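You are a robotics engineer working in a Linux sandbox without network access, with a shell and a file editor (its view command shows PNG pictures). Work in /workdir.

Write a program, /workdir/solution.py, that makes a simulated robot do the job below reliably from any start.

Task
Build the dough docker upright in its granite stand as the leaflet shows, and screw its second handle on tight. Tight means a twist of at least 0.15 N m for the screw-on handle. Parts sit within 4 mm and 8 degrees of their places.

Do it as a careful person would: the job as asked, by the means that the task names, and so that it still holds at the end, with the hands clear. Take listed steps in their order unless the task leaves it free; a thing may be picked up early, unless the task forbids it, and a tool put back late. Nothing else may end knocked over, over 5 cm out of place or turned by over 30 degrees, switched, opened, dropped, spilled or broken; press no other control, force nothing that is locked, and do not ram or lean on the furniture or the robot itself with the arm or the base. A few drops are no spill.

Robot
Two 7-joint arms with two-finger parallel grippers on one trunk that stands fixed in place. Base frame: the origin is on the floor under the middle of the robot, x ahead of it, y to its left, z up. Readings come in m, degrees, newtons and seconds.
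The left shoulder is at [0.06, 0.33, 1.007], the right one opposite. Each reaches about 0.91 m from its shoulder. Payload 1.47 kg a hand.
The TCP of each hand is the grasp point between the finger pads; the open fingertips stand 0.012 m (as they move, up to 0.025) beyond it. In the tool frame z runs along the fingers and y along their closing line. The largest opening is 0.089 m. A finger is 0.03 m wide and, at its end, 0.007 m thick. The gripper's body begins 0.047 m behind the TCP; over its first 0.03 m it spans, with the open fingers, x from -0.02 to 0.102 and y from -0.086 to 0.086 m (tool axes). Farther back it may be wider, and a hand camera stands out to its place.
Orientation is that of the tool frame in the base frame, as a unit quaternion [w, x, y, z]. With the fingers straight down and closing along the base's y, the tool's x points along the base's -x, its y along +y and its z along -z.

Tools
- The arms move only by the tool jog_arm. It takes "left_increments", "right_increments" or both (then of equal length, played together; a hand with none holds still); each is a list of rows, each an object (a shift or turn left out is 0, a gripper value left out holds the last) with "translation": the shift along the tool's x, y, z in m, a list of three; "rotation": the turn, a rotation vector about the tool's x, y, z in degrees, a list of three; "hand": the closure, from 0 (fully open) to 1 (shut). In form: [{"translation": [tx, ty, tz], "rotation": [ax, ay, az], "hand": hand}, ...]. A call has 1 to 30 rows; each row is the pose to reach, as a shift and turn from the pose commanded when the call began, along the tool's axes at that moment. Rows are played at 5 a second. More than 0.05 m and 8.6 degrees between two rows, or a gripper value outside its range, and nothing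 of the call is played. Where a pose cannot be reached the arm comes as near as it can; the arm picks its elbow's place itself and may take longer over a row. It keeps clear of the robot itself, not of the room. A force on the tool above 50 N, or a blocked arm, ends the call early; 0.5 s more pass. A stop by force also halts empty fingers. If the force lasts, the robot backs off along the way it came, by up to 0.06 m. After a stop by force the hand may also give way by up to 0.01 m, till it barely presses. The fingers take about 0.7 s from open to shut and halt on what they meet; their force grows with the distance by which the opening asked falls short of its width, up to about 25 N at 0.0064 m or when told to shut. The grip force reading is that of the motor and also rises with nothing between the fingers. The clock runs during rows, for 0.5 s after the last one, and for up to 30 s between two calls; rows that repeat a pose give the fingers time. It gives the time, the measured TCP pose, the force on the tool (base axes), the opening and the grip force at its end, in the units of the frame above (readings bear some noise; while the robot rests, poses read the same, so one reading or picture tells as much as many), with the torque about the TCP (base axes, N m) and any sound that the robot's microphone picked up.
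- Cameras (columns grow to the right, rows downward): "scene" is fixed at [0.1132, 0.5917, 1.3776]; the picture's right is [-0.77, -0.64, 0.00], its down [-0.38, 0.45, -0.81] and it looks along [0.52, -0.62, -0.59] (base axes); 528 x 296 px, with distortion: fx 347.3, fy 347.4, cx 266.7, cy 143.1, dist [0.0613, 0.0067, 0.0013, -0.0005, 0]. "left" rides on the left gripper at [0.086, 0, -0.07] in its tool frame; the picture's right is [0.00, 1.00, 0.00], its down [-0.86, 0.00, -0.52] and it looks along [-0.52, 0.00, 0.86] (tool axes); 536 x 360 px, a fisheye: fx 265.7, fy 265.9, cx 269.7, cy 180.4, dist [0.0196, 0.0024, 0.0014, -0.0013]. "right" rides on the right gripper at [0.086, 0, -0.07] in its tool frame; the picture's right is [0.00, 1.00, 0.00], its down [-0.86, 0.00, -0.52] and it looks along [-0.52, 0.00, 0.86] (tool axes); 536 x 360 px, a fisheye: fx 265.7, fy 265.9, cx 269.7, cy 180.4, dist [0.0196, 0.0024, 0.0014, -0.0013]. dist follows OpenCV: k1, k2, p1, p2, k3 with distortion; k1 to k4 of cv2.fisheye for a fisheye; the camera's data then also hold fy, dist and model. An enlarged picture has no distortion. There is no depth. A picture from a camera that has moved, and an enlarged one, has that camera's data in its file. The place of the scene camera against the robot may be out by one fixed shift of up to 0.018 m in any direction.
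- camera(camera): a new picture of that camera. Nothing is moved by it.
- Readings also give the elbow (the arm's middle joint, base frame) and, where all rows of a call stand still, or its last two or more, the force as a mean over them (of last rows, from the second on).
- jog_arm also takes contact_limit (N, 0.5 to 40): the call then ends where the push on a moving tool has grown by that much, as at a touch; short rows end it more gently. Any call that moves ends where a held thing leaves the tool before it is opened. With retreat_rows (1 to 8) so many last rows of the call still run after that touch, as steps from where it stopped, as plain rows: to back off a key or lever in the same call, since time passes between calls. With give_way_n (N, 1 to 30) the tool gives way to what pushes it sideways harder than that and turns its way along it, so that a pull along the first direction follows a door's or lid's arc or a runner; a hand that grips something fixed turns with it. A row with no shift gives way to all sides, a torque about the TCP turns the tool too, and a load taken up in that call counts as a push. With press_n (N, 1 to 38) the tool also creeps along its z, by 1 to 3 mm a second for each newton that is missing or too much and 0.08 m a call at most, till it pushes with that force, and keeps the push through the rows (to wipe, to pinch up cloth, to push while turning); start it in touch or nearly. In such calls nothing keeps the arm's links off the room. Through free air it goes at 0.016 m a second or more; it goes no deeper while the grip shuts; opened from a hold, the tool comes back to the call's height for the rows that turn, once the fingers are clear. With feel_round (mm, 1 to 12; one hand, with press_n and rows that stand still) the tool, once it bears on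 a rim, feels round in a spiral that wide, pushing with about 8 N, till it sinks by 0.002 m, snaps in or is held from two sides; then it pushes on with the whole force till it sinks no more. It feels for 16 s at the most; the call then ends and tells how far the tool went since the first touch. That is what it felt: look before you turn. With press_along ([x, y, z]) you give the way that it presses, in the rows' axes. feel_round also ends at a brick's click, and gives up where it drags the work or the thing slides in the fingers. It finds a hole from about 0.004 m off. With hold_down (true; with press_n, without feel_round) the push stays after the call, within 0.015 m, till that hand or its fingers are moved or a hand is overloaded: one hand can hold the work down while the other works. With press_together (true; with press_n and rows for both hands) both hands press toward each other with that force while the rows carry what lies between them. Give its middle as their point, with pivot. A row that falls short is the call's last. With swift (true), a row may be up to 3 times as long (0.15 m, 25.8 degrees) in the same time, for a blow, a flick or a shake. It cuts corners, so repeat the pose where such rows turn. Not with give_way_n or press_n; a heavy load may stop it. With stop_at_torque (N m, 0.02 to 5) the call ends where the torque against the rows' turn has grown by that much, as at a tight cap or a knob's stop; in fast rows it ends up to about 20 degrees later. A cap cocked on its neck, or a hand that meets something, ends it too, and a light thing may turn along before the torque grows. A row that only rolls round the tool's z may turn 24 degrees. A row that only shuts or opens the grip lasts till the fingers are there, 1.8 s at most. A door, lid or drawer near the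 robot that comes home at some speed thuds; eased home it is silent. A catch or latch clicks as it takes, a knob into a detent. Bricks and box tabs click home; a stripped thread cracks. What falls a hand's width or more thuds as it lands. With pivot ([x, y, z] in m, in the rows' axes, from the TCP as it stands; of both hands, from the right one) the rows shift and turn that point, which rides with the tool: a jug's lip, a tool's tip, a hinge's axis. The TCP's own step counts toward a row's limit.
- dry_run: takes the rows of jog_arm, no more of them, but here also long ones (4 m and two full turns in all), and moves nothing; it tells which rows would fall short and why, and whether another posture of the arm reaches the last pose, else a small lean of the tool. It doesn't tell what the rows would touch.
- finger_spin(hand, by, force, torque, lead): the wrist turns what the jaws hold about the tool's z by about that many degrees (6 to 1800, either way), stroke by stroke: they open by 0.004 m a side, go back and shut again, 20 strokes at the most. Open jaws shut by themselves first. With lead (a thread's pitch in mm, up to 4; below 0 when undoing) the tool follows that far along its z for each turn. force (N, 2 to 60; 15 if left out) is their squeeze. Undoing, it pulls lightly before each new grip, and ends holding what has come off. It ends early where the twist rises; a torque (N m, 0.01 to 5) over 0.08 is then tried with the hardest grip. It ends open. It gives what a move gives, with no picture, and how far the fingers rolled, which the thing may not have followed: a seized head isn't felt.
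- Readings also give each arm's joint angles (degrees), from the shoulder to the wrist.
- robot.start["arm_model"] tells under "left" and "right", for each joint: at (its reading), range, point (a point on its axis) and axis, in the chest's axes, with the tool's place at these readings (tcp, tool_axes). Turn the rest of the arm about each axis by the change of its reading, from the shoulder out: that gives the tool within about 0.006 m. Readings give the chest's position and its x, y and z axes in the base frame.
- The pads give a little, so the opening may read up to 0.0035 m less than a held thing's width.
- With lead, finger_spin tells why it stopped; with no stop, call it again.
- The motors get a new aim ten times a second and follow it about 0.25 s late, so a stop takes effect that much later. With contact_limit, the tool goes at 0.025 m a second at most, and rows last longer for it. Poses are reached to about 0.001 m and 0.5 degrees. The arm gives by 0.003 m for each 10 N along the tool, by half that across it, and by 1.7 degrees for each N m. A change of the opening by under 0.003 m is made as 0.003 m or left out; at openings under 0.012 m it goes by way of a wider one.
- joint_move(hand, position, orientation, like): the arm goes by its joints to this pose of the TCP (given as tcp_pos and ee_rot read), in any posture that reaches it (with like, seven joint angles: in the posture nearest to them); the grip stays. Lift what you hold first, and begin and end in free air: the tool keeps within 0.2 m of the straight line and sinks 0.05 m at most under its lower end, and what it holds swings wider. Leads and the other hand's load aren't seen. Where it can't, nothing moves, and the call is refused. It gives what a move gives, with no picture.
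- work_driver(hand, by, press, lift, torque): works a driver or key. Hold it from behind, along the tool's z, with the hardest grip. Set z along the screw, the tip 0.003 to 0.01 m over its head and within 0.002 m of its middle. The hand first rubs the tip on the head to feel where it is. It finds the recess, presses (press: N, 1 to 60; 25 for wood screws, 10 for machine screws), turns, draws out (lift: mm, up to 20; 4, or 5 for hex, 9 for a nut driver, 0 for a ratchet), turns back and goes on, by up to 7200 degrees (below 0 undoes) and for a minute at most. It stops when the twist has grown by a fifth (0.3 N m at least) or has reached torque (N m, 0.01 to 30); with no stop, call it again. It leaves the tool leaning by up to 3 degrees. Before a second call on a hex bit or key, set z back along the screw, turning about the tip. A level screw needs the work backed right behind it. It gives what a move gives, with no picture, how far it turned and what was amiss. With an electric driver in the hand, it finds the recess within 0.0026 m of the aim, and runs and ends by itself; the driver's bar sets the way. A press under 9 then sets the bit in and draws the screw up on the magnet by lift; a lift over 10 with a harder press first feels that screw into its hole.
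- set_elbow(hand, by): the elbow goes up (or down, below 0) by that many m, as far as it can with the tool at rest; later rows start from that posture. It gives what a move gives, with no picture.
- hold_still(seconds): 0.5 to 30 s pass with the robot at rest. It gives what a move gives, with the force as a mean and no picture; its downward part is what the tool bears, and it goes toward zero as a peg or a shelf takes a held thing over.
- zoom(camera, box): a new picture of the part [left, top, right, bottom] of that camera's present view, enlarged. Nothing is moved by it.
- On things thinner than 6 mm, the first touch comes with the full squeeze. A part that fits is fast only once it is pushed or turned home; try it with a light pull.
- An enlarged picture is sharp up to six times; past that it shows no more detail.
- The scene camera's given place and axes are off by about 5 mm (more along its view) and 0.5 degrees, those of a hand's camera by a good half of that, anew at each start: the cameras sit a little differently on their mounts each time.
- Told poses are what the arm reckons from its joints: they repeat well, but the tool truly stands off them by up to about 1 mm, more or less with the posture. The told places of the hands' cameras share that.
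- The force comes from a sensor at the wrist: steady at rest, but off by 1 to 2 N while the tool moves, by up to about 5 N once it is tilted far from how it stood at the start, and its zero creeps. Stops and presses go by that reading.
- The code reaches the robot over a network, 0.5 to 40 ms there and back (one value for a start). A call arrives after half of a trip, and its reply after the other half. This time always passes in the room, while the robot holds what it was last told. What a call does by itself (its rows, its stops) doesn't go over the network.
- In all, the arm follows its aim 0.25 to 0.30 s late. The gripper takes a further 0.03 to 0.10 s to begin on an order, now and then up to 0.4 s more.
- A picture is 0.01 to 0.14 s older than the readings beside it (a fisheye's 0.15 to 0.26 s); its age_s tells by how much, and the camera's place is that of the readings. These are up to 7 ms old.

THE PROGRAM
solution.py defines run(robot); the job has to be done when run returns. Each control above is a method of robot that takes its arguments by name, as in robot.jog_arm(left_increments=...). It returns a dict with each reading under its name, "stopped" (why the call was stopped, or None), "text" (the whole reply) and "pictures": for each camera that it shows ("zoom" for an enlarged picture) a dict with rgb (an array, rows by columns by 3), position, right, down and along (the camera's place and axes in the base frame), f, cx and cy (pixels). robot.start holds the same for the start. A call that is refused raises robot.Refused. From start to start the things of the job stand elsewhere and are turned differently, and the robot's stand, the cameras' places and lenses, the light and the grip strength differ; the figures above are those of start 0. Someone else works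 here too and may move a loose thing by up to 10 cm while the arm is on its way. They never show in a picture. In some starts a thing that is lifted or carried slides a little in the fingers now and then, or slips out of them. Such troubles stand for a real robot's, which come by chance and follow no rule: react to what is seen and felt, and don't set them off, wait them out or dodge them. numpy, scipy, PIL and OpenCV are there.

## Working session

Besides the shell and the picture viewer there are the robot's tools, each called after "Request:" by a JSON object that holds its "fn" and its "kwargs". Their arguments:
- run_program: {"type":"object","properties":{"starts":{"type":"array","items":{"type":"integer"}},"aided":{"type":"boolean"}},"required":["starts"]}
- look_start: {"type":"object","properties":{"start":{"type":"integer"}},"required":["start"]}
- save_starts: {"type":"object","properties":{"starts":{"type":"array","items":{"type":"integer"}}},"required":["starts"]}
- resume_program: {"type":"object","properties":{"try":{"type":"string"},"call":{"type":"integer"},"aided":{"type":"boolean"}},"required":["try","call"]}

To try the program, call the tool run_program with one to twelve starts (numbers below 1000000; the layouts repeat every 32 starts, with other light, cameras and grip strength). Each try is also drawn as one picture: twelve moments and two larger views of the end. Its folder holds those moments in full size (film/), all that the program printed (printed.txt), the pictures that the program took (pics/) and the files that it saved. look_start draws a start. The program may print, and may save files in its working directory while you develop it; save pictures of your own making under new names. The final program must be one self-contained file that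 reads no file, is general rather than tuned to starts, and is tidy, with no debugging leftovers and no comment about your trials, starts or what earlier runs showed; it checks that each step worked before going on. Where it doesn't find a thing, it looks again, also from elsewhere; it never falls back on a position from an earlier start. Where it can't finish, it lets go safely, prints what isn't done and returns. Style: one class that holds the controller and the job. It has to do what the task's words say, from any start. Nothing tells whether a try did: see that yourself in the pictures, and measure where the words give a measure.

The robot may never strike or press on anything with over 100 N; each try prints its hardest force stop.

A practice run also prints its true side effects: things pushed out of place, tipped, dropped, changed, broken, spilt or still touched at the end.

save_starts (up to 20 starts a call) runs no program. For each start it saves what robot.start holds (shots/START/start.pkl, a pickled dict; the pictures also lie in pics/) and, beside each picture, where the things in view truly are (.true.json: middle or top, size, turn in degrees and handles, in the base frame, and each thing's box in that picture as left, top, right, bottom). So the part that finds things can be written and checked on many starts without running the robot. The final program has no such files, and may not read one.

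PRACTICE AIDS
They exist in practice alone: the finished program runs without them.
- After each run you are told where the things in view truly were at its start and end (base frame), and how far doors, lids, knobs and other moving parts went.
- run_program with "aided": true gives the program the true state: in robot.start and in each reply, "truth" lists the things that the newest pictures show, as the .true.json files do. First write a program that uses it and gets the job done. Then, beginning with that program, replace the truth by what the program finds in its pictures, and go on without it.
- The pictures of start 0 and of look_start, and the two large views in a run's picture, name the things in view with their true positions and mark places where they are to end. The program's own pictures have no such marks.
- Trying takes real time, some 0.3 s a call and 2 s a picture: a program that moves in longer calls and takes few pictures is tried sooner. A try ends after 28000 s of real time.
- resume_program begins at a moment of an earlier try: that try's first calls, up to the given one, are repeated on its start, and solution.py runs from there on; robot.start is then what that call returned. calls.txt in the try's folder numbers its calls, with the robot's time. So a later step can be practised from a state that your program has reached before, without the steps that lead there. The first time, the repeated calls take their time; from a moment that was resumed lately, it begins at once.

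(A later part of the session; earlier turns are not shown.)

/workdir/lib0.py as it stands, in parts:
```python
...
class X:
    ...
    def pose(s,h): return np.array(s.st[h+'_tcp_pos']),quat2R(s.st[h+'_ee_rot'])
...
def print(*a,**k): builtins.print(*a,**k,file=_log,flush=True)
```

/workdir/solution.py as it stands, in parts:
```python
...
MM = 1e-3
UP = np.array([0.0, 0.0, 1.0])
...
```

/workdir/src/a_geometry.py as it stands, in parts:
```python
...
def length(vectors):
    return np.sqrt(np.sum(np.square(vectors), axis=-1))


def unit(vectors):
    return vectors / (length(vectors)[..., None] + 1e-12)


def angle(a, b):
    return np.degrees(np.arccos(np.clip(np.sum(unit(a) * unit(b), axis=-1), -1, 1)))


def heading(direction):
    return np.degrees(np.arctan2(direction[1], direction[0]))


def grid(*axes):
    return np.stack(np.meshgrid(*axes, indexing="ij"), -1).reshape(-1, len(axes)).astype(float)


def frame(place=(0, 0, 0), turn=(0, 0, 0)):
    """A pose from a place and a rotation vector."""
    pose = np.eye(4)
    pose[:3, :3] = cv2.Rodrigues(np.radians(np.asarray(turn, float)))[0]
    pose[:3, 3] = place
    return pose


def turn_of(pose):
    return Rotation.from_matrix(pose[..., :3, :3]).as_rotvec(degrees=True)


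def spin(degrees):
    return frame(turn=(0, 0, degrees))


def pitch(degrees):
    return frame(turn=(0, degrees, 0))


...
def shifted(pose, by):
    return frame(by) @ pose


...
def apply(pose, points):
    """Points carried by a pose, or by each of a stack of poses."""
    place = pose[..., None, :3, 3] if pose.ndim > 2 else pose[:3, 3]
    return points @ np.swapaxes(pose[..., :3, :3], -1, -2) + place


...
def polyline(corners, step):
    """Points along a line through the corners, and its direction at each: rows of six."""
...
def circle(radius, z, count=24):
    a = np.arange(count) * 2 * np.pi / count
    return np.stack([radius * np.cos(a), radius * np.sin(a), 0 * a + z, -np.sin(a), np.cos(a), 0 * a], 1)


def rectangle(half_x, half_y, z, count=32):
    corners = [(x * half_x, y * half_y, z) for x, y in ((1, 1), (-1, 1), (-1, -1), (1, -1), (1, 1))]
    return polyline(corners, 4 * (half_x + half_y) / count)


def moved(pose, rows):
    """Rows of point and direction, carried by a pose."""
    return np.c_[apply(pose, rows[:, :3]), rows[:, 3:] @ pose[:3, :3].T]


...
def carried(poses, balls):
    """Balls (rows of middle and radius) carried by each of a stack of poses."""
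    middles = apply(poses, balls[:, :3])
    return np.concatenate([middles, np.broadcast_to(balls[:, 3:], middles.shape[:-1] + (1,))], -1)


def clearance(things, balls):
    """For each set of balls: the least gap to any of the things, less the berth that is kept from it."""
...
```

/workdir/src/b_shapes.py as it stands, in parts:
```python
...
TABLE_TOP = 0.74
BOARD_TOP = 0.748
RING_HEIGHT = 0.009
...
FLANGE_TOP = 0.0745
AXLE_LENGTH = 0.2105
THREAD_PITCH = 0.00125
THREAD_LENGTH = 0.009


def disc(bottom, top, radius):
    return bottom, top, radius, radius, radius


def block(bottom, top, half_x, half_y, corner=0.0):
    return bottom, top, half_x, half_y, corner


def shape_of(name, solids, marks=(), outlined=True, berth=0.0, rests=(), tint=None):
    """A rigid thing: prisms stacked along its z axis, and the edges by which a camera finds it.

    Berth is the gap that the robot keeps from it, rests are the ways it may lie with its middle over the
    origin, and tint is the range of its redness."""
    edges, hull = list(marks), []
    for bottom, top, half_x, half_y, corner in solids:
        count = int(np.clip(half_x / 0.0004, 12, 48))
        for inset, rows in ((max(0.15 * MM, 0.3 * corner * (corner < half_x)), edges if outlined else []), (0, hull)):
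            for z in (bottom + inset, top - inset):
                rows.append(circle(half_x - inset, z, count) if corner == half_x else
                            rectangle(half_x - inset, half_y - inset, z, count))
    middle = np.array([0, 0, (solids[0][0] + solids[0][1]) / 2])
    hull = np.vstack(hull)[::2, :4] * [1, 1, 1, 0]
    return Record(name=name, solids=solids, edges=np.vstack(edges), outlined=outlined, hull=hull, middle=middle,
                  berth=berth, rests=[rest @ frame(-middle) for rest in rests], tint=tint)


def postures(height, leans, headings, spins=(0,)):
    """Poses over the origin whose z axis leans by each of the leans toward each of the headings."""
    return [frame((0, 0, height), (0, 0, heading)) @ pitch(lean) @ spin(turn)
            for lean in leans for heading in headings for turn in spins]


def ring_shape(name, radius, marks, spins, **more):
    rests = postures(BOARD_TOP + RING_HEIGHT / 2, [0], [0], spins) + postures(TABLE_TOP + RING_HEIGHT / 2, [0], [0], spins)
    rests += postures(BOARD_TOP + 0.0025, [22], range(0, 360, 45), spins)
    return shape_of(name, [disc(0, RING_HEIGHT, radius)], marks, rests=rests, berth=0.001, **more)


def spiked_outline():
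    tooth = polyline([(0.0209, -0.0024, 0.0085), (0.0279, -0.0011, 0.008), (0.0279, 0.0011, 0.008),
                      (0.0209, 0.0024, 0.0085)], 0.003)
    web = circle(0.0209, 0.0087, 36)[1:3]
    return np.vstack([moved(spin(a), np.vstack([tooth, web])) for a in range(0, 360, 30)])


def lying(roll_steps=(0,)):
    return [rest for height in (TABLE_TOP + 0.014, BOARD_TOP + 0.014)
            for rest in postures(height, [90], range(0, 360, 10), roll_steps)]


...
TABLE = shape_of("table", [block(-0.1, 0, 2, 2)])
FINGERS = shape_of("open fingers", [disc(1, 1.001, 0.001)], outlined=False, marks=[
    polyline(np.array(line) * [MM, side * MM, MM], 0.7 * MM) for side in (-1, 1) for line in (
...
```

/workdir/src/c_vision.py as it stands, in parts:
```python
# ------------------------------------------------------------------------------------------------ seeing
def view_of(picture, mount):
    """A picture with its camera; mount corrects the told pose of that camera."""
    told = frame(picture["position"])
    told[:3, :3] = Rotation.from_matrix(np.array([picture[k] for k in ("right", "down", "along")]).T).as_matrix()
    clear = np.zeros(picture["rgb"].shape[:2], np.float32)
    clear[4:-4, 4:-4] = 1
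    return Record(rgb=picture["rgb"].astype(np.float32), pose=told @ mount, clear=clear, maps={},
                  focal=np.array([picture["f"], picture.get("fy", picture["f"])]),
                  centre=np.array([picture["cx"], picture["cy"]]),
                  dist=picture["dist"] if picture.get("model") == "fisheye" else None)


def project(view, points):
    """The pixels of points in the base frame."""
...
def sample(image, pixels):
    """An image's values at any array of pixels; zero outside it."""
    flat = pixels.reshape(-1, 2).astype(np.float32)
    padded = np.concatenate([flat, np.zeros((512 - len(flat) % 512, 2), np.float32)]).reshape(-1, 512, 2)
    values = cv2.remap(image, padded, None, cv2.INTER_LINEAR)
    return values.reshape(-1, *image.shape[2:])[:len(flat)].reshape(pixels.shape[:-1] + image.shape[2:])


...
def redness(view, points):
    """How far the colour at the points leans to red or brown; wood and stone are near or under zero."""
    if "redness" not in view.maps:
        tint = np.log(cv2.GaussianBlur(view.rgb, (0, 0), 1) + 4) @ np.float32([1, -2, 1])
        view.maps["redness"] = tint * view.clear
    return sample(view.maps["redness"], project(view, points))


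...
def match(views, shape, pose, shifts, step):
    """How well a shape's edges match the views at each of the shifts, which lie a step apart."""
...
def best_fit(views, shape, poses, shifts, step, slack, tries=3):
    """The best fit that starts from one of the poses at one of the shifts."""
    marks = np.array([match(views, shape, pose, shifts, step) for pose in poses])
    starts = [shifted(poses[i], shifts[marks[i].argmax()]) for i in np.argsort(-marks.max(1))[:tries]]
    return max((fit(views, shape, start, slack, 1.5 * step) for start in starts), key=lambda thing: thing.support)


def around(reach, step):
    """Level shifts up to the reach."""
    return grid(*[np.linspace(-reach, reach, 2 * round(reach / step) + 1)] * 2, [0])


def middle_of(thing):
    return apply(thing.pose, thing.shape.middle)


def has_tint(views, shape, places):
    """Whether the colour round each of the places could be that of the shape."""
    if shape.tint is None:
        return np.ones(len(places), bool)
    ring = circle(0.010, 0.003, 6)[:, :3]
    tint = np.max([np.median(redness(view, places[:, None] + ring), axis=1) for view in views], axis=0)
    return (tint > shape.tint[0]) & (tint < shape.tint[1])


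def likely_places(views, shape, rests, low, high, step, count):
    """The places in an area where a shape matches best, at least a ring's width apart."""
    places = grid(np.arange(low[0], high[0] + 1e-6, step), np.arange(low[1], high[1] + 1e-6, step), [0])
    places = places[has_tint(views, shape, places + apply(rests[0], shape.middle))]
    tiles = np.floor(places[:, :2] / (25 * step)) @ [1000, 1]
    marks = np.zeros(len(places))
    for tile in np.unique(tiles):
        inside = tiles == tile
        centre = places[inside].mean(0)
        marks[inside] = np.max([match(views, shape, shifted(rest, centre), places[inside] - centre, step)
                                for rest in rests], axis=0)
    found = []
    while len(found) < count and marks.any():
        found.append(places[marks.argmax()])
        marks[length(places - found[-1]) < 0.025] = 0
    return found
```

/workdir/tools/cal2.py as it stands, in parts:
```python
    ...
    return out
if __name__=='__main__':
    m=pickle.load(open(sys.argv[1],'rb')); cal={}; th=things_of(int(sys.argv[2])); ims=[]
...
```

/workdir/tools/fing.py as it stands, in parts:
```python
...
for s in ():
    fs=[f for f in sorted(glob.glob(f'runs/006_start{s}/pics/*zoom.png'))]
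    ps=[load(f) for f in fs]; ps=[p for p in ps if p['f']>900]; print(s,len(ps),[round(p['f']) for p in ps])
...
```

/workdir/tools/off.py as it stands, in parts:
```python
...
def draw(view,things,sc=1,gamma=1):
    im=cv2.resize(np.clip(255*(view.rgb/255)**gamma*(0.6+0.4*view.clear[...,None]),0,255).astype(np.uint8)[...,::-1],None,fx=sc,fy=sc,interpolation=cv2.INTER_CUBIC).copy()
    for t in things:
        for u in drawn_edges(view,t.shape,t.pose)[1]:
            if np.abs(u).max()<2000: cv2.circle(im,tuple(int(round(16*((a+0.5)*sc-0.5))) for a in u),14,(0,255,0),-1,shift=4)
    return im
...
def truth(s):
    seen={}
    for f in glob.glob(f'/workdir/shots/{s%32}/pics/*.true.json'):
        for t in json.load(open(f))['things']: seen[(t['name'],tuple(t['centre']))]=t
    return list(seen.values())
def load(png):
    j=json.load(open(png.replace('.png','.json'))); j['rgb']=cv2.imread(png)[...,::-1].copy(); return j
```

View /workdir/out/m.png

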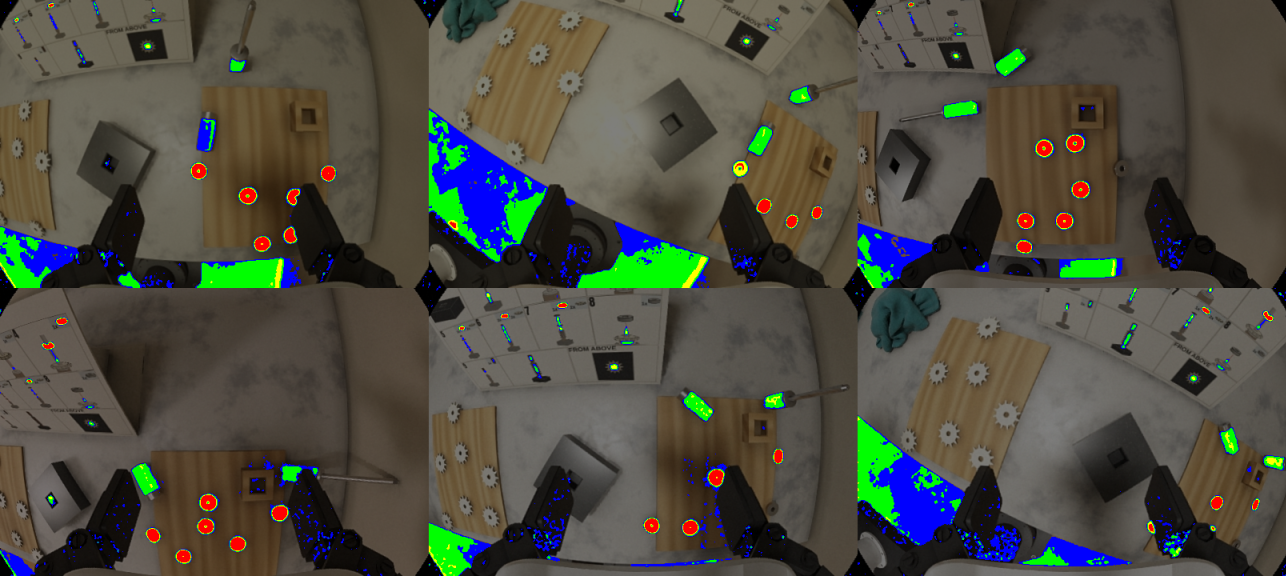

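```bash
cd /workdir && python - <<'EOF'
import re
s=open('src/c_vision.py').read()
head=s[:s.index('def around(')]
head=head.replace('''def view_of(picture, mount):
    """A picture with its camera; mount corrects the told pose of that camera."""
    told = frame(picture["position"])
    told[:3, :3] = Rotation.from_matrix(np.array([picture[k] for k in ("right", "down", "along")]).T).as_matrix()
    clear = np.zeros(picture["rgb"].shape[:2], np.float32)
    clear[4:-4, 4:-4] = 1
    return Record(rgb=picture["rgb"].astype(np.float32), pose=told @ mount, clear=clear, maps={},
                  focal=np.array([picture["f"], picture.get("fy", picture["f"])]),
                  centre=np.array([picture["cx"], picture["cy"]]),
                  dist=picture["dist"] if picture.get("model") == "fisheye" else None)
''','''def view_of(picture, mount, hiding):
    """A picture with its camera. Mount corrects that camera's told pose; what the balls hide is left out."""
    told = frame(picture["position"])
    told[:3, :3] = Rotation.from_matrix(np.array([picture[k] for k in ("right", "down", "along")]).T).as_matrix()
    view = Record(rgb=picture["rgb"].astype(np.float32), pose=told @ mount, maps={},
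                  clear=np.zeros(picture["rgb"].shape[:2], np.float32),
                  focal=np.array([picture["f"], picture.get("fy", picture["f"])]),
                  centre=np.array([picture["cx"], picture["cy"]]),
                  dist=picture["dist"] if picture.get("model") == "fisheye" else None)
    view.clear[4:-4, 4:-4] = 1
    for ball in hiding:
        if angle(ball[:3] - view.pose[:3, 3], view.pose[:3, 2]) < 60:
            outline = project(view, ball[:3] + circle(ball[3] + 2 * MM, 0)[:, :3] @ view.pose[:3, :3].T)
            cv2.fillConvexPoly(view.clear, outline.astype(np.int32), 0)
    return view
''').replace('''    if "redness" not in view.maps:
        tint = np.log(cv2.GaussianBlur(view.rgb, (0, 0), 1) + 4) @ np.float32([1, -2, 1])
        view.maps["redness"] = tint * view.clear
    return sample(view.maps["redness"], project(view, points))
''','''    if "redness" not in view.maps:
        tint = np.log(cv2.GaussianBlur(view.rgb, (0, 0), 1) + 8) @ np.float32([1, -1.5, 0.5])
        view.maps["redness"] = np.dstack([tint * view.clear, view.clear])
    return sample(view.maps["redness"], project(view, points))
''').replace('"""How far the colour at the points leans to red or brown; wood and stone are near or under zero."""','"""How far the colour at the points leans from grey or pale wood to brown or red, and what is in sight."""')
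tail='''def around(reach, step):
    """Level shifts up to the reach."""
    return grid(*[np.linspace(-reach, reach, 2 * round(reach / step) + 1)] * 2, [0])


def middle_of(thing):
    return apply(thing.pose, thing.shape.middle)


def has_tint(views, shape, middles):
    """Whether the colour round each of the middles could be that of the shape."""
    tint, seen = np.sum([redness(view, middles[:, None] + circle(0.009, 0.003, 6)[:, :3]).sum(1) for view in views], 0).T
    tint = tint / np.maximum(seen, 1)
    return (tint > shape.tint[0]) & (tint < shape.tint[1])


def best_views(views, place, count=3):
    """The views that show a place largest and unhidden."""
    def worth(view):
        way = place - view.pose[:3, 3]
        seen = sample(view.clear, project(view, place + around(0.02, 0.02))).mean()
        return seen * (unit(way) @ view.pose[:3, 2]) / length(way)
    return sorted(views, key=worth)[-count:]


def likely_places(views, shape, places, count):
    """Those of the places where a shape matches best, well apart from each other."""
    rests = shape.rests[:shape.plain]
    places = places[has_tint(views, shape, places + apply(rests[0], shape.middle))]
    tiles = np.floor(places[:, :2] / (30 * shape.step)) @ [1000, 1]
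    marks = np.zeros(len(places))
    for tile in np.unique(tiles):
        inside = tiles == tile
        centre = places[inside].mean(0)
        near = best_views(views, centre + UP * TABLE_TOP)
        marks[inside] = np.max([match(near, shape, shifted(rest, centre), places[inside] - centre, shape.step)
                                for rest in rests], axis=0)
    found = []
    while len(found) < count and marks.any():
        found.append(places[marks.argmax()])
        marks[length(places - found[-1]) < 7 * shape.step] = 0
    return found


def find(views, shape, low, high, count, others=()):
    """Up to count things of a shape between two corners of the table, the surest first, apart from the others."""
    places = grid(np.arange(low[0], high[0], shape.step), np.arange(low[1], high[1], shape.step), [0])
    places = places[clearance(others, np.c_[places + UP * (BOARD_TOP + 0.008), np.zeros(len(places))][:, None]) > 0]
    fits = [best_fit(best_views(views, place + UP * TABLE_TOP), shape, [shifted(rest, place) for rest in shape.rests],
                     around(2 * shape.step, shape.step), shape.step, shape.slack)
            for place in likely_places(views, shape, places, count + 3)]
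    found = []
    for thing in sorted(fits, key=lambda thing: -thing.support):
        if thing.support > shape.enough and all(length(middle_of(thing) - middle_of(f)) > 0.02 for f in found):
            found.append(thing)
    return found[:count]


'''
open('src/c_vision.py','w').write(head+tail)

s=open('src/b_shapes.py').read()
a=s.index('def shape_of('); b=s.index('def postures(')
s=s[:a]+'''def shape_of(name, solids, marks=(), rests=(), **traits):
    """A rigid thing: prisms stacked along its z axis, and the edges by which a camera finds it.

    Rests are the ways it may lie with its middle over the origin; the first few (plain) do to spot it at the
    search step. Slack is how far a fit may stray from a rest, enough is the support that a fit needs, tint is
    the range of its redness, and berth is the gap that the robot keeps from it."""
    shape = Record(name=name, solids=solids, middle=np.array([0, 0, (solids[0][0] + solids[0][1]) / 2]), plain=None,
                   step=0.004, slack=TUMBLING, enough=0.3, tint=(-9, 9), berth=0.001, outlined=True)
    vars(shape).update(traits)
    edges = [np.zeros((0, 6)), *marks]
    for bottom, top, half_x, half_y, corner in solids if shape.outlined else ():
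        count, inset = int(np.clip(half_x / 0.0004, 12, 48)), max(0.15 * MM, 0.3 * corner * (corner < half_x))
        edges += [circle(half_x - inset, z, count) if corner == half_x else
                  rectangle(half_x - inset, half_y - inset, z, count) for z in (bottom + inset, top - inset)]
    shape.edges, shape.rests = np.vstack(edges), [rest @ frame(-shape.middle) for rest in rests]
    return shape


'''+s[b:]
a=s.index('def ring_shape('); b=s.index('def spiked_outline(')
s=s[:a]+'''def ring_shape(name, radius, marks, spins, **traits):
    rests = postures(BOARD_TOP + 0.0045, [0], [0], spins) + postures(TABLE_TOP + 0.0045, [0], [0], spins)
    rests += postures(BOARD_TOP + 0.0025, [22], range(0, 360, 45), spins)
    return shape_of(name, [disc(0, RING_HEIGHT, radius)], marks, rests, plain=len(spins), **traits)


'''+s[b:]
a=s.index('def lying('); b=s.index('FINGERS =')
s=s[:a]+'''def lying(height):
    return postures(height + 0.014, [90], range(0, 360, 10))


WHEEL = ring_shape("spiked wheel", 0.028, [spiked_outline(), circle(0.0055, 0.0087)], (0, 10, 20), outlined=False,
                   tint=(-9, 0.12))
SPACER = ring_shape("red spacer", 0.015, [circle(0.0058, 0.0087)], (0,), tint=(0.2, 9), step=0.003)
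COLLAR = ring_shape("steel collar", 0.016, [circle(0.0060, 0.0088)], (0,), tint=(-9, 0.12), step=0.003)
HANDLE = shape_of("screw-on handle", [block(0.012, 0.070, 0.013, 0.013, 0.002), disc(0, 0.012, 0.014)],
                  rests=lying(BOARD_TOP - 0.004) + postures(BOARD_TOP + 0.037, [0], range(0, 90, 15))
                  + postures(BOARD_TOP + 0.025, [180], range(0, 90, 15)), tint=(0.09, 0.4), berth=0.002)
AXLE = shape_of("axle", [block(0, 0.068, 0.013, 0.013, 0.002), disc(0.068, FLANGE_TOP, 0.016),
                         disc(FLANGE_TOP, 0.201, 0.005), disc(0.201, AXLE_LENGTH, 0.0036)],
                rests=lying(BOARD_TOP - 0.004) + postures(BOARD_TOP + 0.030, [0], range(0, 90, 15))
                + postures(BOARD_TOP + 0.028, [30, 45, 60], range(-135, -40, 10)), tint=(0.09, 0.4), berth=0.003)
STAND = shape_of("granite stand", [block(0, 0.042, 0.06, 0.06)], [rectangle(0.0154, 0.0154, 0.042)],
                 postures(TABLE_TOP + 0.021, [0], range(0, 90, 6)), step=0.008, slack=SLIDING, berth=0.003)
HOLDER = shape_of("wooden holder", [block(0, 0.028, 0.027, 0.027)], [rectangle(0.0145, 0.0145, 0.028)],
                  postures(BOARD_TOP + 0.014, [0], range(0, 90, 15)), slack=SLIDING, berth=0.003)
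BOARD = shape_of("board", [block(-0.008, 0, 0.16, 0.13)], [rectangle(0.16, 0.13, 0, 80)],
                 postures(BOARD_TOP - 0.004, [0], [0]), step=0.008, slack=SLIDING, outlined=False)
LEAFLET = shape_of("leaflet", [block(0, 0.3, 0.002, 0.21)],
                   [moved(frame((-0.002, -0.125, 0.046)) @ pitch(90), rectangle(0.034, 0.034, 0, 48)),
                    moved(frame((-0.002, 0, 0.149)) @ pitch(90), rectangle(0.149, 0.21, 0, 48))],
                   postures(TABLE_TOP + 0.134, [30], range(-15, 16, 3)), step=0.008, slack=SLIDING, berth=0.004,
                   outlined=False)
WALL = shape_of("wall", [block(0, 2, 2, 0.5)], [polyline([(-0.2, 0.5, 0), (0.2, 0.5, 0)], 0.005)], berth=0.012,
                outlined=False)
TABLE = shape_of("table", [block(-0.1, 0, 2, 2)], outlined=False)
'''+s[b:]
s=s.replace('THREAD_LENGTH = 0.009\n','''THREAD_LENGTH = 0.009
TUMBLING = (0.005, 0.005, 0.003, 10, 10, 10)
SLIDING = (0.01, 0.01, 0.001, 0.3, 0.3, 5)
''')
open('src/b_shapes.py','w').write(s)
EOF
cat > src/d_arm.py <<'EOF'
# ------------------------------------------------------------------------------------------------ hand and arm
FULL_OPENING = 0.0888
HALF_PAD = 0.015
CAMERA = frame((0.086, 0, -0.07)) @ pitch(-31.19) @ spin(90)
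PALM = np.array([(x, y, -55, 8) for x in (-17, 0, 17) for y in (-24, 0, 24)]
                + [(0, -25, -74, 27), (0, 25, -74, 27), (0, -15, -112, 37), (0, 15, -112, 37), (0, 0, -155, 45),
                   (0, 0, -200, 48), (-44, 0, -95, 19), (-44, 0, -113, 19), (90, 0, -86, 24), (69, 0, -105, 14),
                   (50, 0, -120, 14)]) * MM


def finger_reach(opening):
    """How far the fingertips stand beyond the TCP."""
    return np.sqrt(0.055 ** 2 - (opening / 2 - 0.008935) ** 2) - 0.03004


def hand_balls(opening):
    """The hand as rows of middle and radius, in the tool frame."""
    pad, tip = opening / 2 / MM, finger_reach(opening) / MM
    finger = [(x, pad + 4, tip - back, 4) for x in (-11, -3.7, 3.7, 11) for back in (4, 12, 21, 30)]
    finger += [(x, pad + y, tip, 0) for x in (-15, 15) for y in (0, 7)]
    finger += [(0, pad + 10, tip - 44, 16), (0, 37 + 0.7 * pad, -48, 19), (0, 42, -68, 22)]
    return np.vstack([np.array(finger) * [MM, side * MM, MM, MM] for side in (-1, 1)] + [PALM])


def arm_of(model, chest):
    tool = frame(model["tcp"])
    tool[:3, :3] = np.array(model["tool_axes"]).T
    return Record(at=np.array(model["at"]), limits=np.array(model["range"]).T, tool=chest @ tool,
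                  points=apply(chest, np.array(model["point"])), axes=unit(np.array(model["axis"]) @ chest[:3, :3].T))


def forward(arm, joints):
    """For rows of joint angles: the tool's pose, a point on each joint's axis, and that axis."""
    link, points, axes = np.tile(np.eye(4), (len(joints), 1, 1)), [], []
    for point, axis, turn in zip(arm.points, arm.axes, np.radians(joints - arm.at).T[..., None, None]):
        points.append(link[:, :3, :3] @ point + link[:, :3, 3])
        axes.append(link[:, :3, :3] @ axis)
        twist = np.zeros((4, 4))
        twist[:3] = np.c_[np.cross(np.eye(3), axis), np.cross(point, axis)]
        link = link @ (np.eye(4) + np.sin(turn) * twist + (1 - np.cos(turn)) * (twist @ twist))
    return link @ arm.tool, np.stack(points, 1), np.stack(axes, 1)


def inverse(arm, poses, seeds=None):
    """Joint angles with the elbow upright for each of the poses, and whether they reach it."""
    joints = np.tile([0.0, 17, 0, 80, 0, 60, 0], (len(poses), 1)) if seeds is None else seeds.copy()
    if seeds is None:
        joints[:, 0] = heading((poses[:, :3, 3] - 0.2 * poses[:, :3, 2] - arm.points[0]).T) * np.sign(arm.axes[0, 2])
    busy = np.arange(len(poses))
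    for _ in range(24):
        if not len(busy):
            break
        tool, points, axes = forward(arm, joints[busy])
        turn = np.radians(turn_of(poses[busy, :3, :3] @ tool[:, :3, :3].transpose(0, 2, 1)))
        miss = np.c_[poses[busy, :3, 3] - tool[:, :3, 3], 0.3 * turn, -0.2 * np.radians(joints[busy, 2])]
        rates = np.dstack([np.cross(axes, tool[:, None, :3, 3] - points), 0.3 * axes, np.zeros((len(busy), 7))])
        rates[:, 2, 6] = 0.2
        step = np.linalg.solve(rates @ rates.transpose(0, 2, 1) + 1e-4 * np.eye(7), rates @ miss[..., None])[..., 0]
        step /= np.maximum(1, np.abs(step).max(1, keepdims=True) / 0.5)
        joints[busy] = np.clip(joints[busy] + np.degrees(step), *arm.limits)
        joints[:, 3] = np.maximum(joints[:, 3], 30)
        busy = busy[length(miss) > MM]
    return joints, ~np.isin(np.arange(len(poses)), busy)


def strain(joints):
    """Zero for an easy posture; one where the arm is stretched, folded, or its wrist straight or wound up."""
    elbow, roll, bend, twist = np.abs(joints[:, 3:]).T
    excess = [(60 - elbow) / 22, (elbow - 140) / 22, (roll - 100) / 50, (35 - bend) / 20, (bend - 85) / 40,
              (twist - 100) / 55]
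    return np.max(np.maximum(excess, 0), axis=0)


def arm_balls(points):
    """The arm as balls, from the points on its joints' axes."""
    shoulder, elbow, wrist = points[:, 1], points[:, 3], points[:, 5]
    middles = np.stack([(shoulder + elbow) / 2, elbow, 0.65 * elbow + 0.35 * wrist, 0.3 * elbow + 0.7 * wrist, wrist], 1)
    return np.dstack([middles, np.tile([0.08, 0.10, 0.075, 0.065, 0.07], (len(points), 1))])


EOF
cat > tools/sv.py <<'EOF'
from off import *
def views_of(d):
    vs=[]
    for f in sorted(glob.glob(d+'/pics/*.png')):
        if ('left' in f or 'right' in f) and '000_' not in f:
            p=load(f); v=view_of(p,np.eye(4),[]); tool=v.pose@np.linalg.inv(CAMERA)
            vs.append(view_of(p,np.eye(4),carried(tool,hand_balls(FULL_OPENING))))
    return vs[:6]
def report(s,things):
    tr=truth(s); out=[]
    for t in things:
        c=apply(t.pose,np.array([0,0,(min(x[0] for x in t.shape.solids)+max(x[1] for x in t.shape.solids))/2]))
        cand=[u for u in tr if t.shape.name.split()[-1] in u['name']]
        e=''
        if cand:
            u=min(cand,key=lambda u:length(c-u['centre'])); e=f"err {np.round((c-u['centre'])*1000).astype(int)} T{u['tilt']}"
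        out.append(f"   {t.shape.name:15s} {c.round(3)} sup {t.support:.2f} tilt {angle(t.pose[:3,2],UP):.0f} hd {heading(t.pose[:3,0]):.0f} {e}")
    print('\n'.join(out))
if __name__=='__main__':
  for s in map(int,sys.argv[1:]):
    vs=views_of(f'runs/006_start{s}'); print('start',s); things=[]
    for shape,n,lo,hi in ((BOARD,2,(0.45,-0.6),(0.8,0.55)),(LEAFLET,1,(0.72,-0.3),(1.1,0.3)),(STAND,1,(0.4,-0.3),(0.85,0.3)),(HOLDER,1,(0.5,-0.7),(0.95,-0.1)),(AXLE,1,(0.5,-0.7),(1,0.6)),(HANDLE,1,(0.5,-0.7),(1,0.6)),(WHEEL,7,(0.4,-0.7),(1,0.6)),(SPACER,6,(0.4,-0.7),(1,0.6)),(COLLAR,1,(0.4,-0.7),(1,0.6))):
        t0=time.time(); shape.enough=0
        f=find(vs,shape,lo,hi,n+1,[t for t in things if t.shape is not BOARD]); print(' ',shape.name,round(time.time()-t0,1)); report(s,f); things+=f[:n]
    tile([draw(v,things,1.5) for v in vs],2)
EOF
python tools/sv.py 3
```

```text
start 3
  board 1.1
   board           [0.691 0.214 0.744] sup 0.59 tilt 0 hd -0 
   board           [ 0.692 -0.412  0.744] sup 0.57 tilt 0 hd 0 
   board           [ 0.693 -0.555  0.744] sup 0.46 tilt 0 hd 0 
  leaflet 2.7
   leaflet         [ 0.977 -0.057  0.875] sup 0.72 tilt 30 hd -0 
   leaflet         [ 0.972 -0.011  0.874] sup 0.46 tilt 30 hd 2 
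  granite stand 4.8
   granite stand   [ 0.703 -0.112  0.76 ] sup 0.68 tilt 0 hd 60 err [-2  1 -1] T0
   granite stand   [0.779 0.148 0.761] sup 0.27 tilt 0 hd 4 err [ 74 261   0] T0
  wooden holder 5.7
   wooden holder   [ 0.792 -0.482  0.762] sup 0.56 tilt 0 hd 1 
   wooden holder   [ 0.927 -0.179  0.762] sup 0.31 tilt 0 hd 1 
  axle 13.2
   axle            [ 0.899 -0.351  0.839] sup 0.65 tilt 2 hd -2 err [ 6  1 -6] T0
   axle            [ 0.698 -0.288  0.744] sup 0.39 tilt 102 hd -6 err [-195   64 -101] T0
  screw-on handle 6.2
   screw-on handle [ 0.764 -0.29   0.758] sup 0.57 tilt 90 hd 69 
   screw-on handle [ 0.551 -0.486  0.758] sup 0.43 tilt 90 hd 174 
  spiked wheel 8.8
   spiked wheel    [0.749 0.311 0.754] sup 0.64 tilt 1 hd 2 err [ 2 -1  2] T0
   spiked wheel    [0.623 0.307 0.753] sup 0.62 tilt 3 hd 19 err [2 0 1] T0
   spiked wheel    [0.733 0.197 0.75 ] sup 0.62 tilt 2 hd 12 err [ 0 -1 -2] T0
   spiked wheel    [0.828 0.169 0.752] sup 0.56 tilt 4 hd 15 err [ 0 -1  0] T0
   spiked wheel    [0.701 0.097 0.75 ] sup 0.56 tilt 0 hd 11 err [-1  0 -2] T0
   spiked wheel    [0.528 0.333 0.751] sup 0.54 tilt 18 hd -168 err [3 0 0] T19
   spiked wheel    [0.527 0.152 0.751] sup 0.49 tilt 18 hd 133 err [ 2 -1  0] T19
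   spiked wheel    [0.726 0.484 0.753] sup 0.32 tilt 25 hd 110 err [-21 172   1] T0
  red spacer 3.4
   red spacer      [ 0.637 -0.467  0.746] sup 0.73 tilt 1 hd -0 err [ 3  1 -6] T0
   red spacer      [ 0.69  -0.278  0.75 ] sup 0.70 tilt 23 hd 90 err [1 1 0] T25
   red spacer      [ 0.643 -0.368  0.75 ] sup 0.69 tilt 3 hd -0 err [ 2  3 -2] T0
   red spacer      [ 0.681 -0.538  0.752] sup 0.68 tilt 24 hd 135 err [3 3 0] T0
   red spacer      [ 0.54  -0.401  0.753] sup 0.67 tilt 16 hd 90 err [2 2 1] T0
   red spacer      [ 0.554 -0.463  0.752] sup 0.64 tilt 23 hd 45 err [2 2 0] T0
   red spacer      [ 0.548 -0.436  0.751] sup 0.35 tilt 36 hd -90 err [-4 29 -1] T0
  steel collar 6.2
   steel collar    [ 0.549 -0.547  0.75 ] sup 0.75 tilt 25 hd -90 err [ 4  3 -1] T25
   steel collar    [0.524 0.155 0.755] sup 0.40 tilt 5 hd -0 err [-21 705   4] T25
```

```bash
cd /workdir && (python tools/sv.py 14 6 > out/a.txt &) ; python tools/sv.py 9 > out/b.txt; cp out/m.png out/m9.png; sleep 55; cat out/b.txt out/a.txt | cut -c1-110
```

```text
start 9
  board 1.3
   board           [0.675 0.352 0.745] sup 0.49 tilt 0 hd -3 
   board           [ 0.693 -0.267  0.743] sup 0.40 tilt 0 hd -0 
   board           [ 0.612 -0.266  0.744] sup 0.36 tilt 0 hd -1 
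  leaflet 2.9
   leaflet         [0.988 0.04  0.876] sup 0.76 tilt 30 hd -9 
   leaflet         [0.997 0.086 0.874] sup 0.46 tilt 30 hd -9 
  granite stand 4.5
   granite stand   [0.689 0.097 0.761] sup 0.53 tilt 0 hd 55 err [1 2 0] T0
   granite stand   [0.756 0.285 0.761] sup 0.25 tilt 0 hd 86 err [ 68 190   0] T0
  wooden holder 5.8
   wooden holder   [ 0.792 -0.335  0.761] sup 0.44 tilt 0 hd 0 
   wooden holder   [ 0.911 -0.127  0.762] sup 0.29 tilt 0 hd 79 
  axle 20.9
   axle            [ 0.805 -0.008  0.754] sup 0.53 tilt 89 hd 26 err [ 4  1 -4] T87
   axle            [ 0.864 -0.131  0.756] sup 0.32 tilt 94 hd -126 err [  63 -122   -2] T87
  screw-on handle 9.6
   screw-on handle [ 0.903 -0.192  0.758] sup 0.48 tilt 92 hd -101 
   screw-on handle [ 0.565 -0.22   0.761] sup 0.38 tilt 92 hd 107 
  spiked wheel 8.5
   spiked wheel    [0.597 0.251 0.761] sup 0.68 tilt 3 hd -1 err [1 2 9] T0
   spiked wheel    [0.673 0.353 0.76 ] sup 0.65 tilt 3 hd 27 err [0 2 8] T0
   spiked wheel    [0.708 0.277 0.759] sup 0.64 tilt 5 hd 53 err [0 2 7] T0
   spiked wheel    [0.706 0.473 0.758] sup 0.59 tilt 2 hd 26 err [0 3 6] T0
   spiked wheel    [0.786 0.448 0.757] sup 0.59 tilt 4 hd -50 err [0 3 5] T0
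   spiked wheel    [0.53  0.355 0.762] sup 0.57 tilt 3 hd 2 err [ 2  1 10] T0
   spiked wheel    [0.553 0.468 0.745] sup 0.53 tilt 3 hd 10 err [ 3  6 -7] T0
   spiked wheel    [0.688 0.456 0.754] sup 0.34 tilt 10 hd 0 err [-18 -14   2] T0
  red spacer 3.1
   red spacer      [ 0.585 -0.214  0.743] sup 0.65 tilt 4 hd -0 err [ 1  1 -9] T0
   red spacer      [ 0.532 -0.211  0.755] sup 0.61 tilt 28 hd -135 err [ 9 -4  5] T22
   red spacer      [ 0.593 -0.293  0.758] sup 0.60 tilt 17 hd -45 err [ 7 -1  6] T0
   red spacer      [ 0.731 -0.254  0.745] sup 0.60 tilt 10 hd 135 err [ 4  1 -7] T0
   red spacer      [ 0.739 -0.312  0.746] sup 0.60 tilt 7 hd 45 err [ 3  1 -6] T0
   red spacer      [ 0.654 -0.323  0.757] sup 0.57 tilt 4 hd 0 err [5 0 5] T0
   red spacer      [0.48  0.004 0.753] sup 0.32 tilt 27 hd -90 err [-43 211   3] T22
  steel collar 5.7
   steel collar    [ 0.691 -0.401  0.742] sup 0.53 tilt 21 hd -0 err [ 3 -1 -9] T24
   steel collar    [0.546 0.467 0.749] sup 0.50 tilt 26 hd -45 err [-142  867   -2] T24
start 14
  board 1.1
   board           [ 0.647 -0.46   0.743] sup 0.54 tilt 0 hd 0 
   board           [0.627 0.149 0.744] sup 0.52 tilt 0 hd 2 
   board           [ 0.645 -0.599  0.744] sup 0.42 tilt 0 hd -1 
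  leaflet 2.6
   leaflet         [ 0.908 -0.13   0.874] sup 0.59 tilt 30 hd -1 
   leaflet         [ 0.999 -0.043  0.873] sup 0.38 tilt 30 hd 1 
  granite stand 4.6
   granite stand   [ 0.649 -0.176  0.758] sup 0.64 tilt 0 hd 55 err [ 5  3 -3] T0
   granite stand   [0.72  0.086 0.761] sup 0.28 tilt 0 hd 1 err [ 76 265   0] T0
  wooden holder 5.2
   wooden holder   [ 0.745 -0.531  0.761] sup 0.54 tilt 0 hd -1 
   wooden holder   [ 0.859 -0.254  0.762] sup 0.37 tilt 0 hd 75 
  axle 14.4
   axle            [ 0.8   -0.575  0.848] sup 0.70 tilt 1 hd 81 err [ 7  0 -5] T0
   axle            [ 0.807 -0.606  0.81 ] sup 0.41 tilt 59 hd -99 err [ 14 -31 -43] T0
  screw-on handle 6.0
   screw-on handle [ 0.791 -0.403  0.754] sup 0.64 tilt 90 hd -34 
   screw-on handle [ 0.8   -0.572  0.774] sup 0.53 tilt 4 hd -6 
  spiked wheel 9.2
   spiked wheel    [0.655 0.237 0.753] sup 0.62 tilt 6 hd 176 err [5 1 1] T0
   spiked wheel    [0.533 0.056 0.757] sup 0.58 tilt 3 hd 3 err [ 3 -1  5] T0
   spiked wheel    [0.485 0.249 0.75 ] sup 0.57 tilt 3 hd 8 err [ 5  0 -2] T0
   spiked wheel    [0.786 0.169 0.746] sup 0.56 tilt 3 hd 21 err [ 5 -1 -6] T0
   spiked wheel    [0.631 0.043 0.758] sup 0.53 tilt 4 hd 1 err [0 0 6] T0
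   spiked wheel    [0.544 0.145 0.752] sup 0.49 tilt 19 hd 10 err [ 0 -1  0] T0
   spiked wheel    [0.682 0.138 0.754] sup 0.46 tilt 4 hd 18 err [ 1 -1  2] T0
   spiked wheel    [ 0.999 -0.347  0.754] sup 0.44 tilt 25 hd -22 err [ 368 -390    2] T0
  red spacer 2.9
   red spacer      [ 0.484 -0.538  0.75 ] sup 0.79 tilt 33 hd 180 err [ 6  5 -2] T33
   red spacer      [ 0.649 -0.45   0.744] sup 0.77 tilt 3 hd -0 err [ 6  2 -8] T0
   red spacer      [ 0.578 -0.47   0.753] sup 0.66 tilt 17 hd 45 err [4 5 1] T0
   red spacer      [ 0.544 -0.401  0.746] sup 0.65 tilt 4 hd -0 err [ 5  2 -6] T0
   red spacer      [ 0.686 -0.597  0.744] sup 0.64 tilt 32 hd -90 err [ 6  1 -7] T30
   red spacer      [ 0.55  -0.323  0.743] sup 0.63 tilt 8 hd 0 err [ 5  2 -6] T20
   red spacer      [ 0.473 -0.509  0.75 ] sup 0.48 tilt 20 hd 135 err [-5 34 -2] T33
  steel collar 6.0
   steel collar    [ 0.567 -0.593  0.744] sup 0.75 tilt 3 hd -0 err [ 5  0 -8] T0
   steel collar    [0.482 0.252 0.751] sup 0.41 tilt 25 hd -45 err [-80 845  -1] T0
start 6
  board 0.8
   board           [ 0.545 -0.315  0.744] sup 0.62 tilt 0 hd 0 
   board           [0.547 0.318 0.744] sup 0.61 tilt 0 hd 0 
   board           [ 0.547 -0.408  0.745] sup 0.45 tilt 0 hd 1 
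  leaflet 2.7
   leaflet         [0.816 0.047 0.875] sup 0.68 tilt 30 hd -3 
   leaflet         [0.825 0.237 0.875] sup 0.41 tilt 30 hd -2 
  granite stand 4.6
   granite stand   [0.594 0.051 0.761] sup 0.48 tilt 0 hd 37 err [7 1 0] T0
   granite stand   [ 0.799 -0.096  0.761] sup 0.30 tilt 0 hd 5 err [ 212 -146    0] T0
  wooden holder 5.7
   wooden holder   [ 0.643 -0.385  0.763] sup 0.53 tilt 0 hd 1 
   wooden holder   [ 0.656 -0.192  0.762] sup 0.28 tilt 0 hd 14 
  axle 16.2
   axle            [ 0.664 -0.52   0.827] sup 0.40 tilt 46 hd -81 err [8 2 6] T46
   axle            [ 0.639 -0.197  0.84 ] sup 0.33 tilt 28 hd -129 err [-17 325  19] T46
  screw-on handle 7.8
   screw-on handle [ 0.645 -0.178  0.764] sup 0.60 tilt 95 hd -99 
   screw-on handle [ 0.659 -0.467  0.777] sup 0.45 tilt 173 hd -176 
  spiked wheel 8.4
   spiked wheel    [0.532 0.212 0.753] sup 0.71 tilt 1 hd 13 err [5 2 1] T0
   spiked wheel    [0.567 0.387 0.757] sup 0.61 tilt 2 hd 2 err [6 2 5] T0
   spiked wheel    [0.546 0.317 0.757] sup 0.61 tilt 3 hd 0 err [6 2 5] T0
   spiked wheel    [0.661 0.327 0.757] sup 0.60 tilt 4 hd 0 err [5 2 5] T0
   spiked wheel    [0.424 0.436 0.752] sup 0.56 tilt 7 hd -1 err [6 3 0] T0
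   spiked wheel    [0.429 0.278 0.751] sup 0.54 tilt 6 hd 152 err [ 6  2 -1] T0
   spiked wheel    [0.408 0.416 0.752] sup 0.45 tilt 33 hd 111 err [-10 -17   0] T0
   spiked wheel    [0.409 0.169 0.751] sup 0.35 tilt 28 hd 95 err [ 22 -20  -1] T0
  red spacer 2.9
   red spacer      [ 0.515 -0.353  0.756] sup 0.78 tilt 5 hd 0 err [7 2 4] T0
   red spacer      [ 0.556 -0.289  0.756] sup 0.77 tilt 5 hd 0 err [6 2 4] T0
   red spacer      [ 0.607 -0.294  0.757] sup 0.76 tilt 8 hd 0 err [6 3 5] T0
   red spacer      [ 0.527 -0.181  0.753] sup 0.75 tilt 27 hd 135 err [4 1 3] T25
   red spacer      [ 0.58  -0.435  0.756] sup 0.73 tilt 6 hd 0 err [7 3 4] T0
   red spacer      [ 0.481 -0.242  0.754] sup 0.69 tilt 5 hd 0 err [5 1 2] T0
   red spacer      [ 0.578 -0.291  0.749] sup 0.32 tilt 18 hd -180 err [-23   6  -3] T0
  steel collar 5.7
   steel collar    [0.418 0.434 0.749] sup 0.44 tilt 21 hd -0 err [ 47 753  -1] T21
   steel collar    [0.425 0.282 0.752] sup 0.40 tilt 25 hd -90 err [ 54 601   2] T21
```

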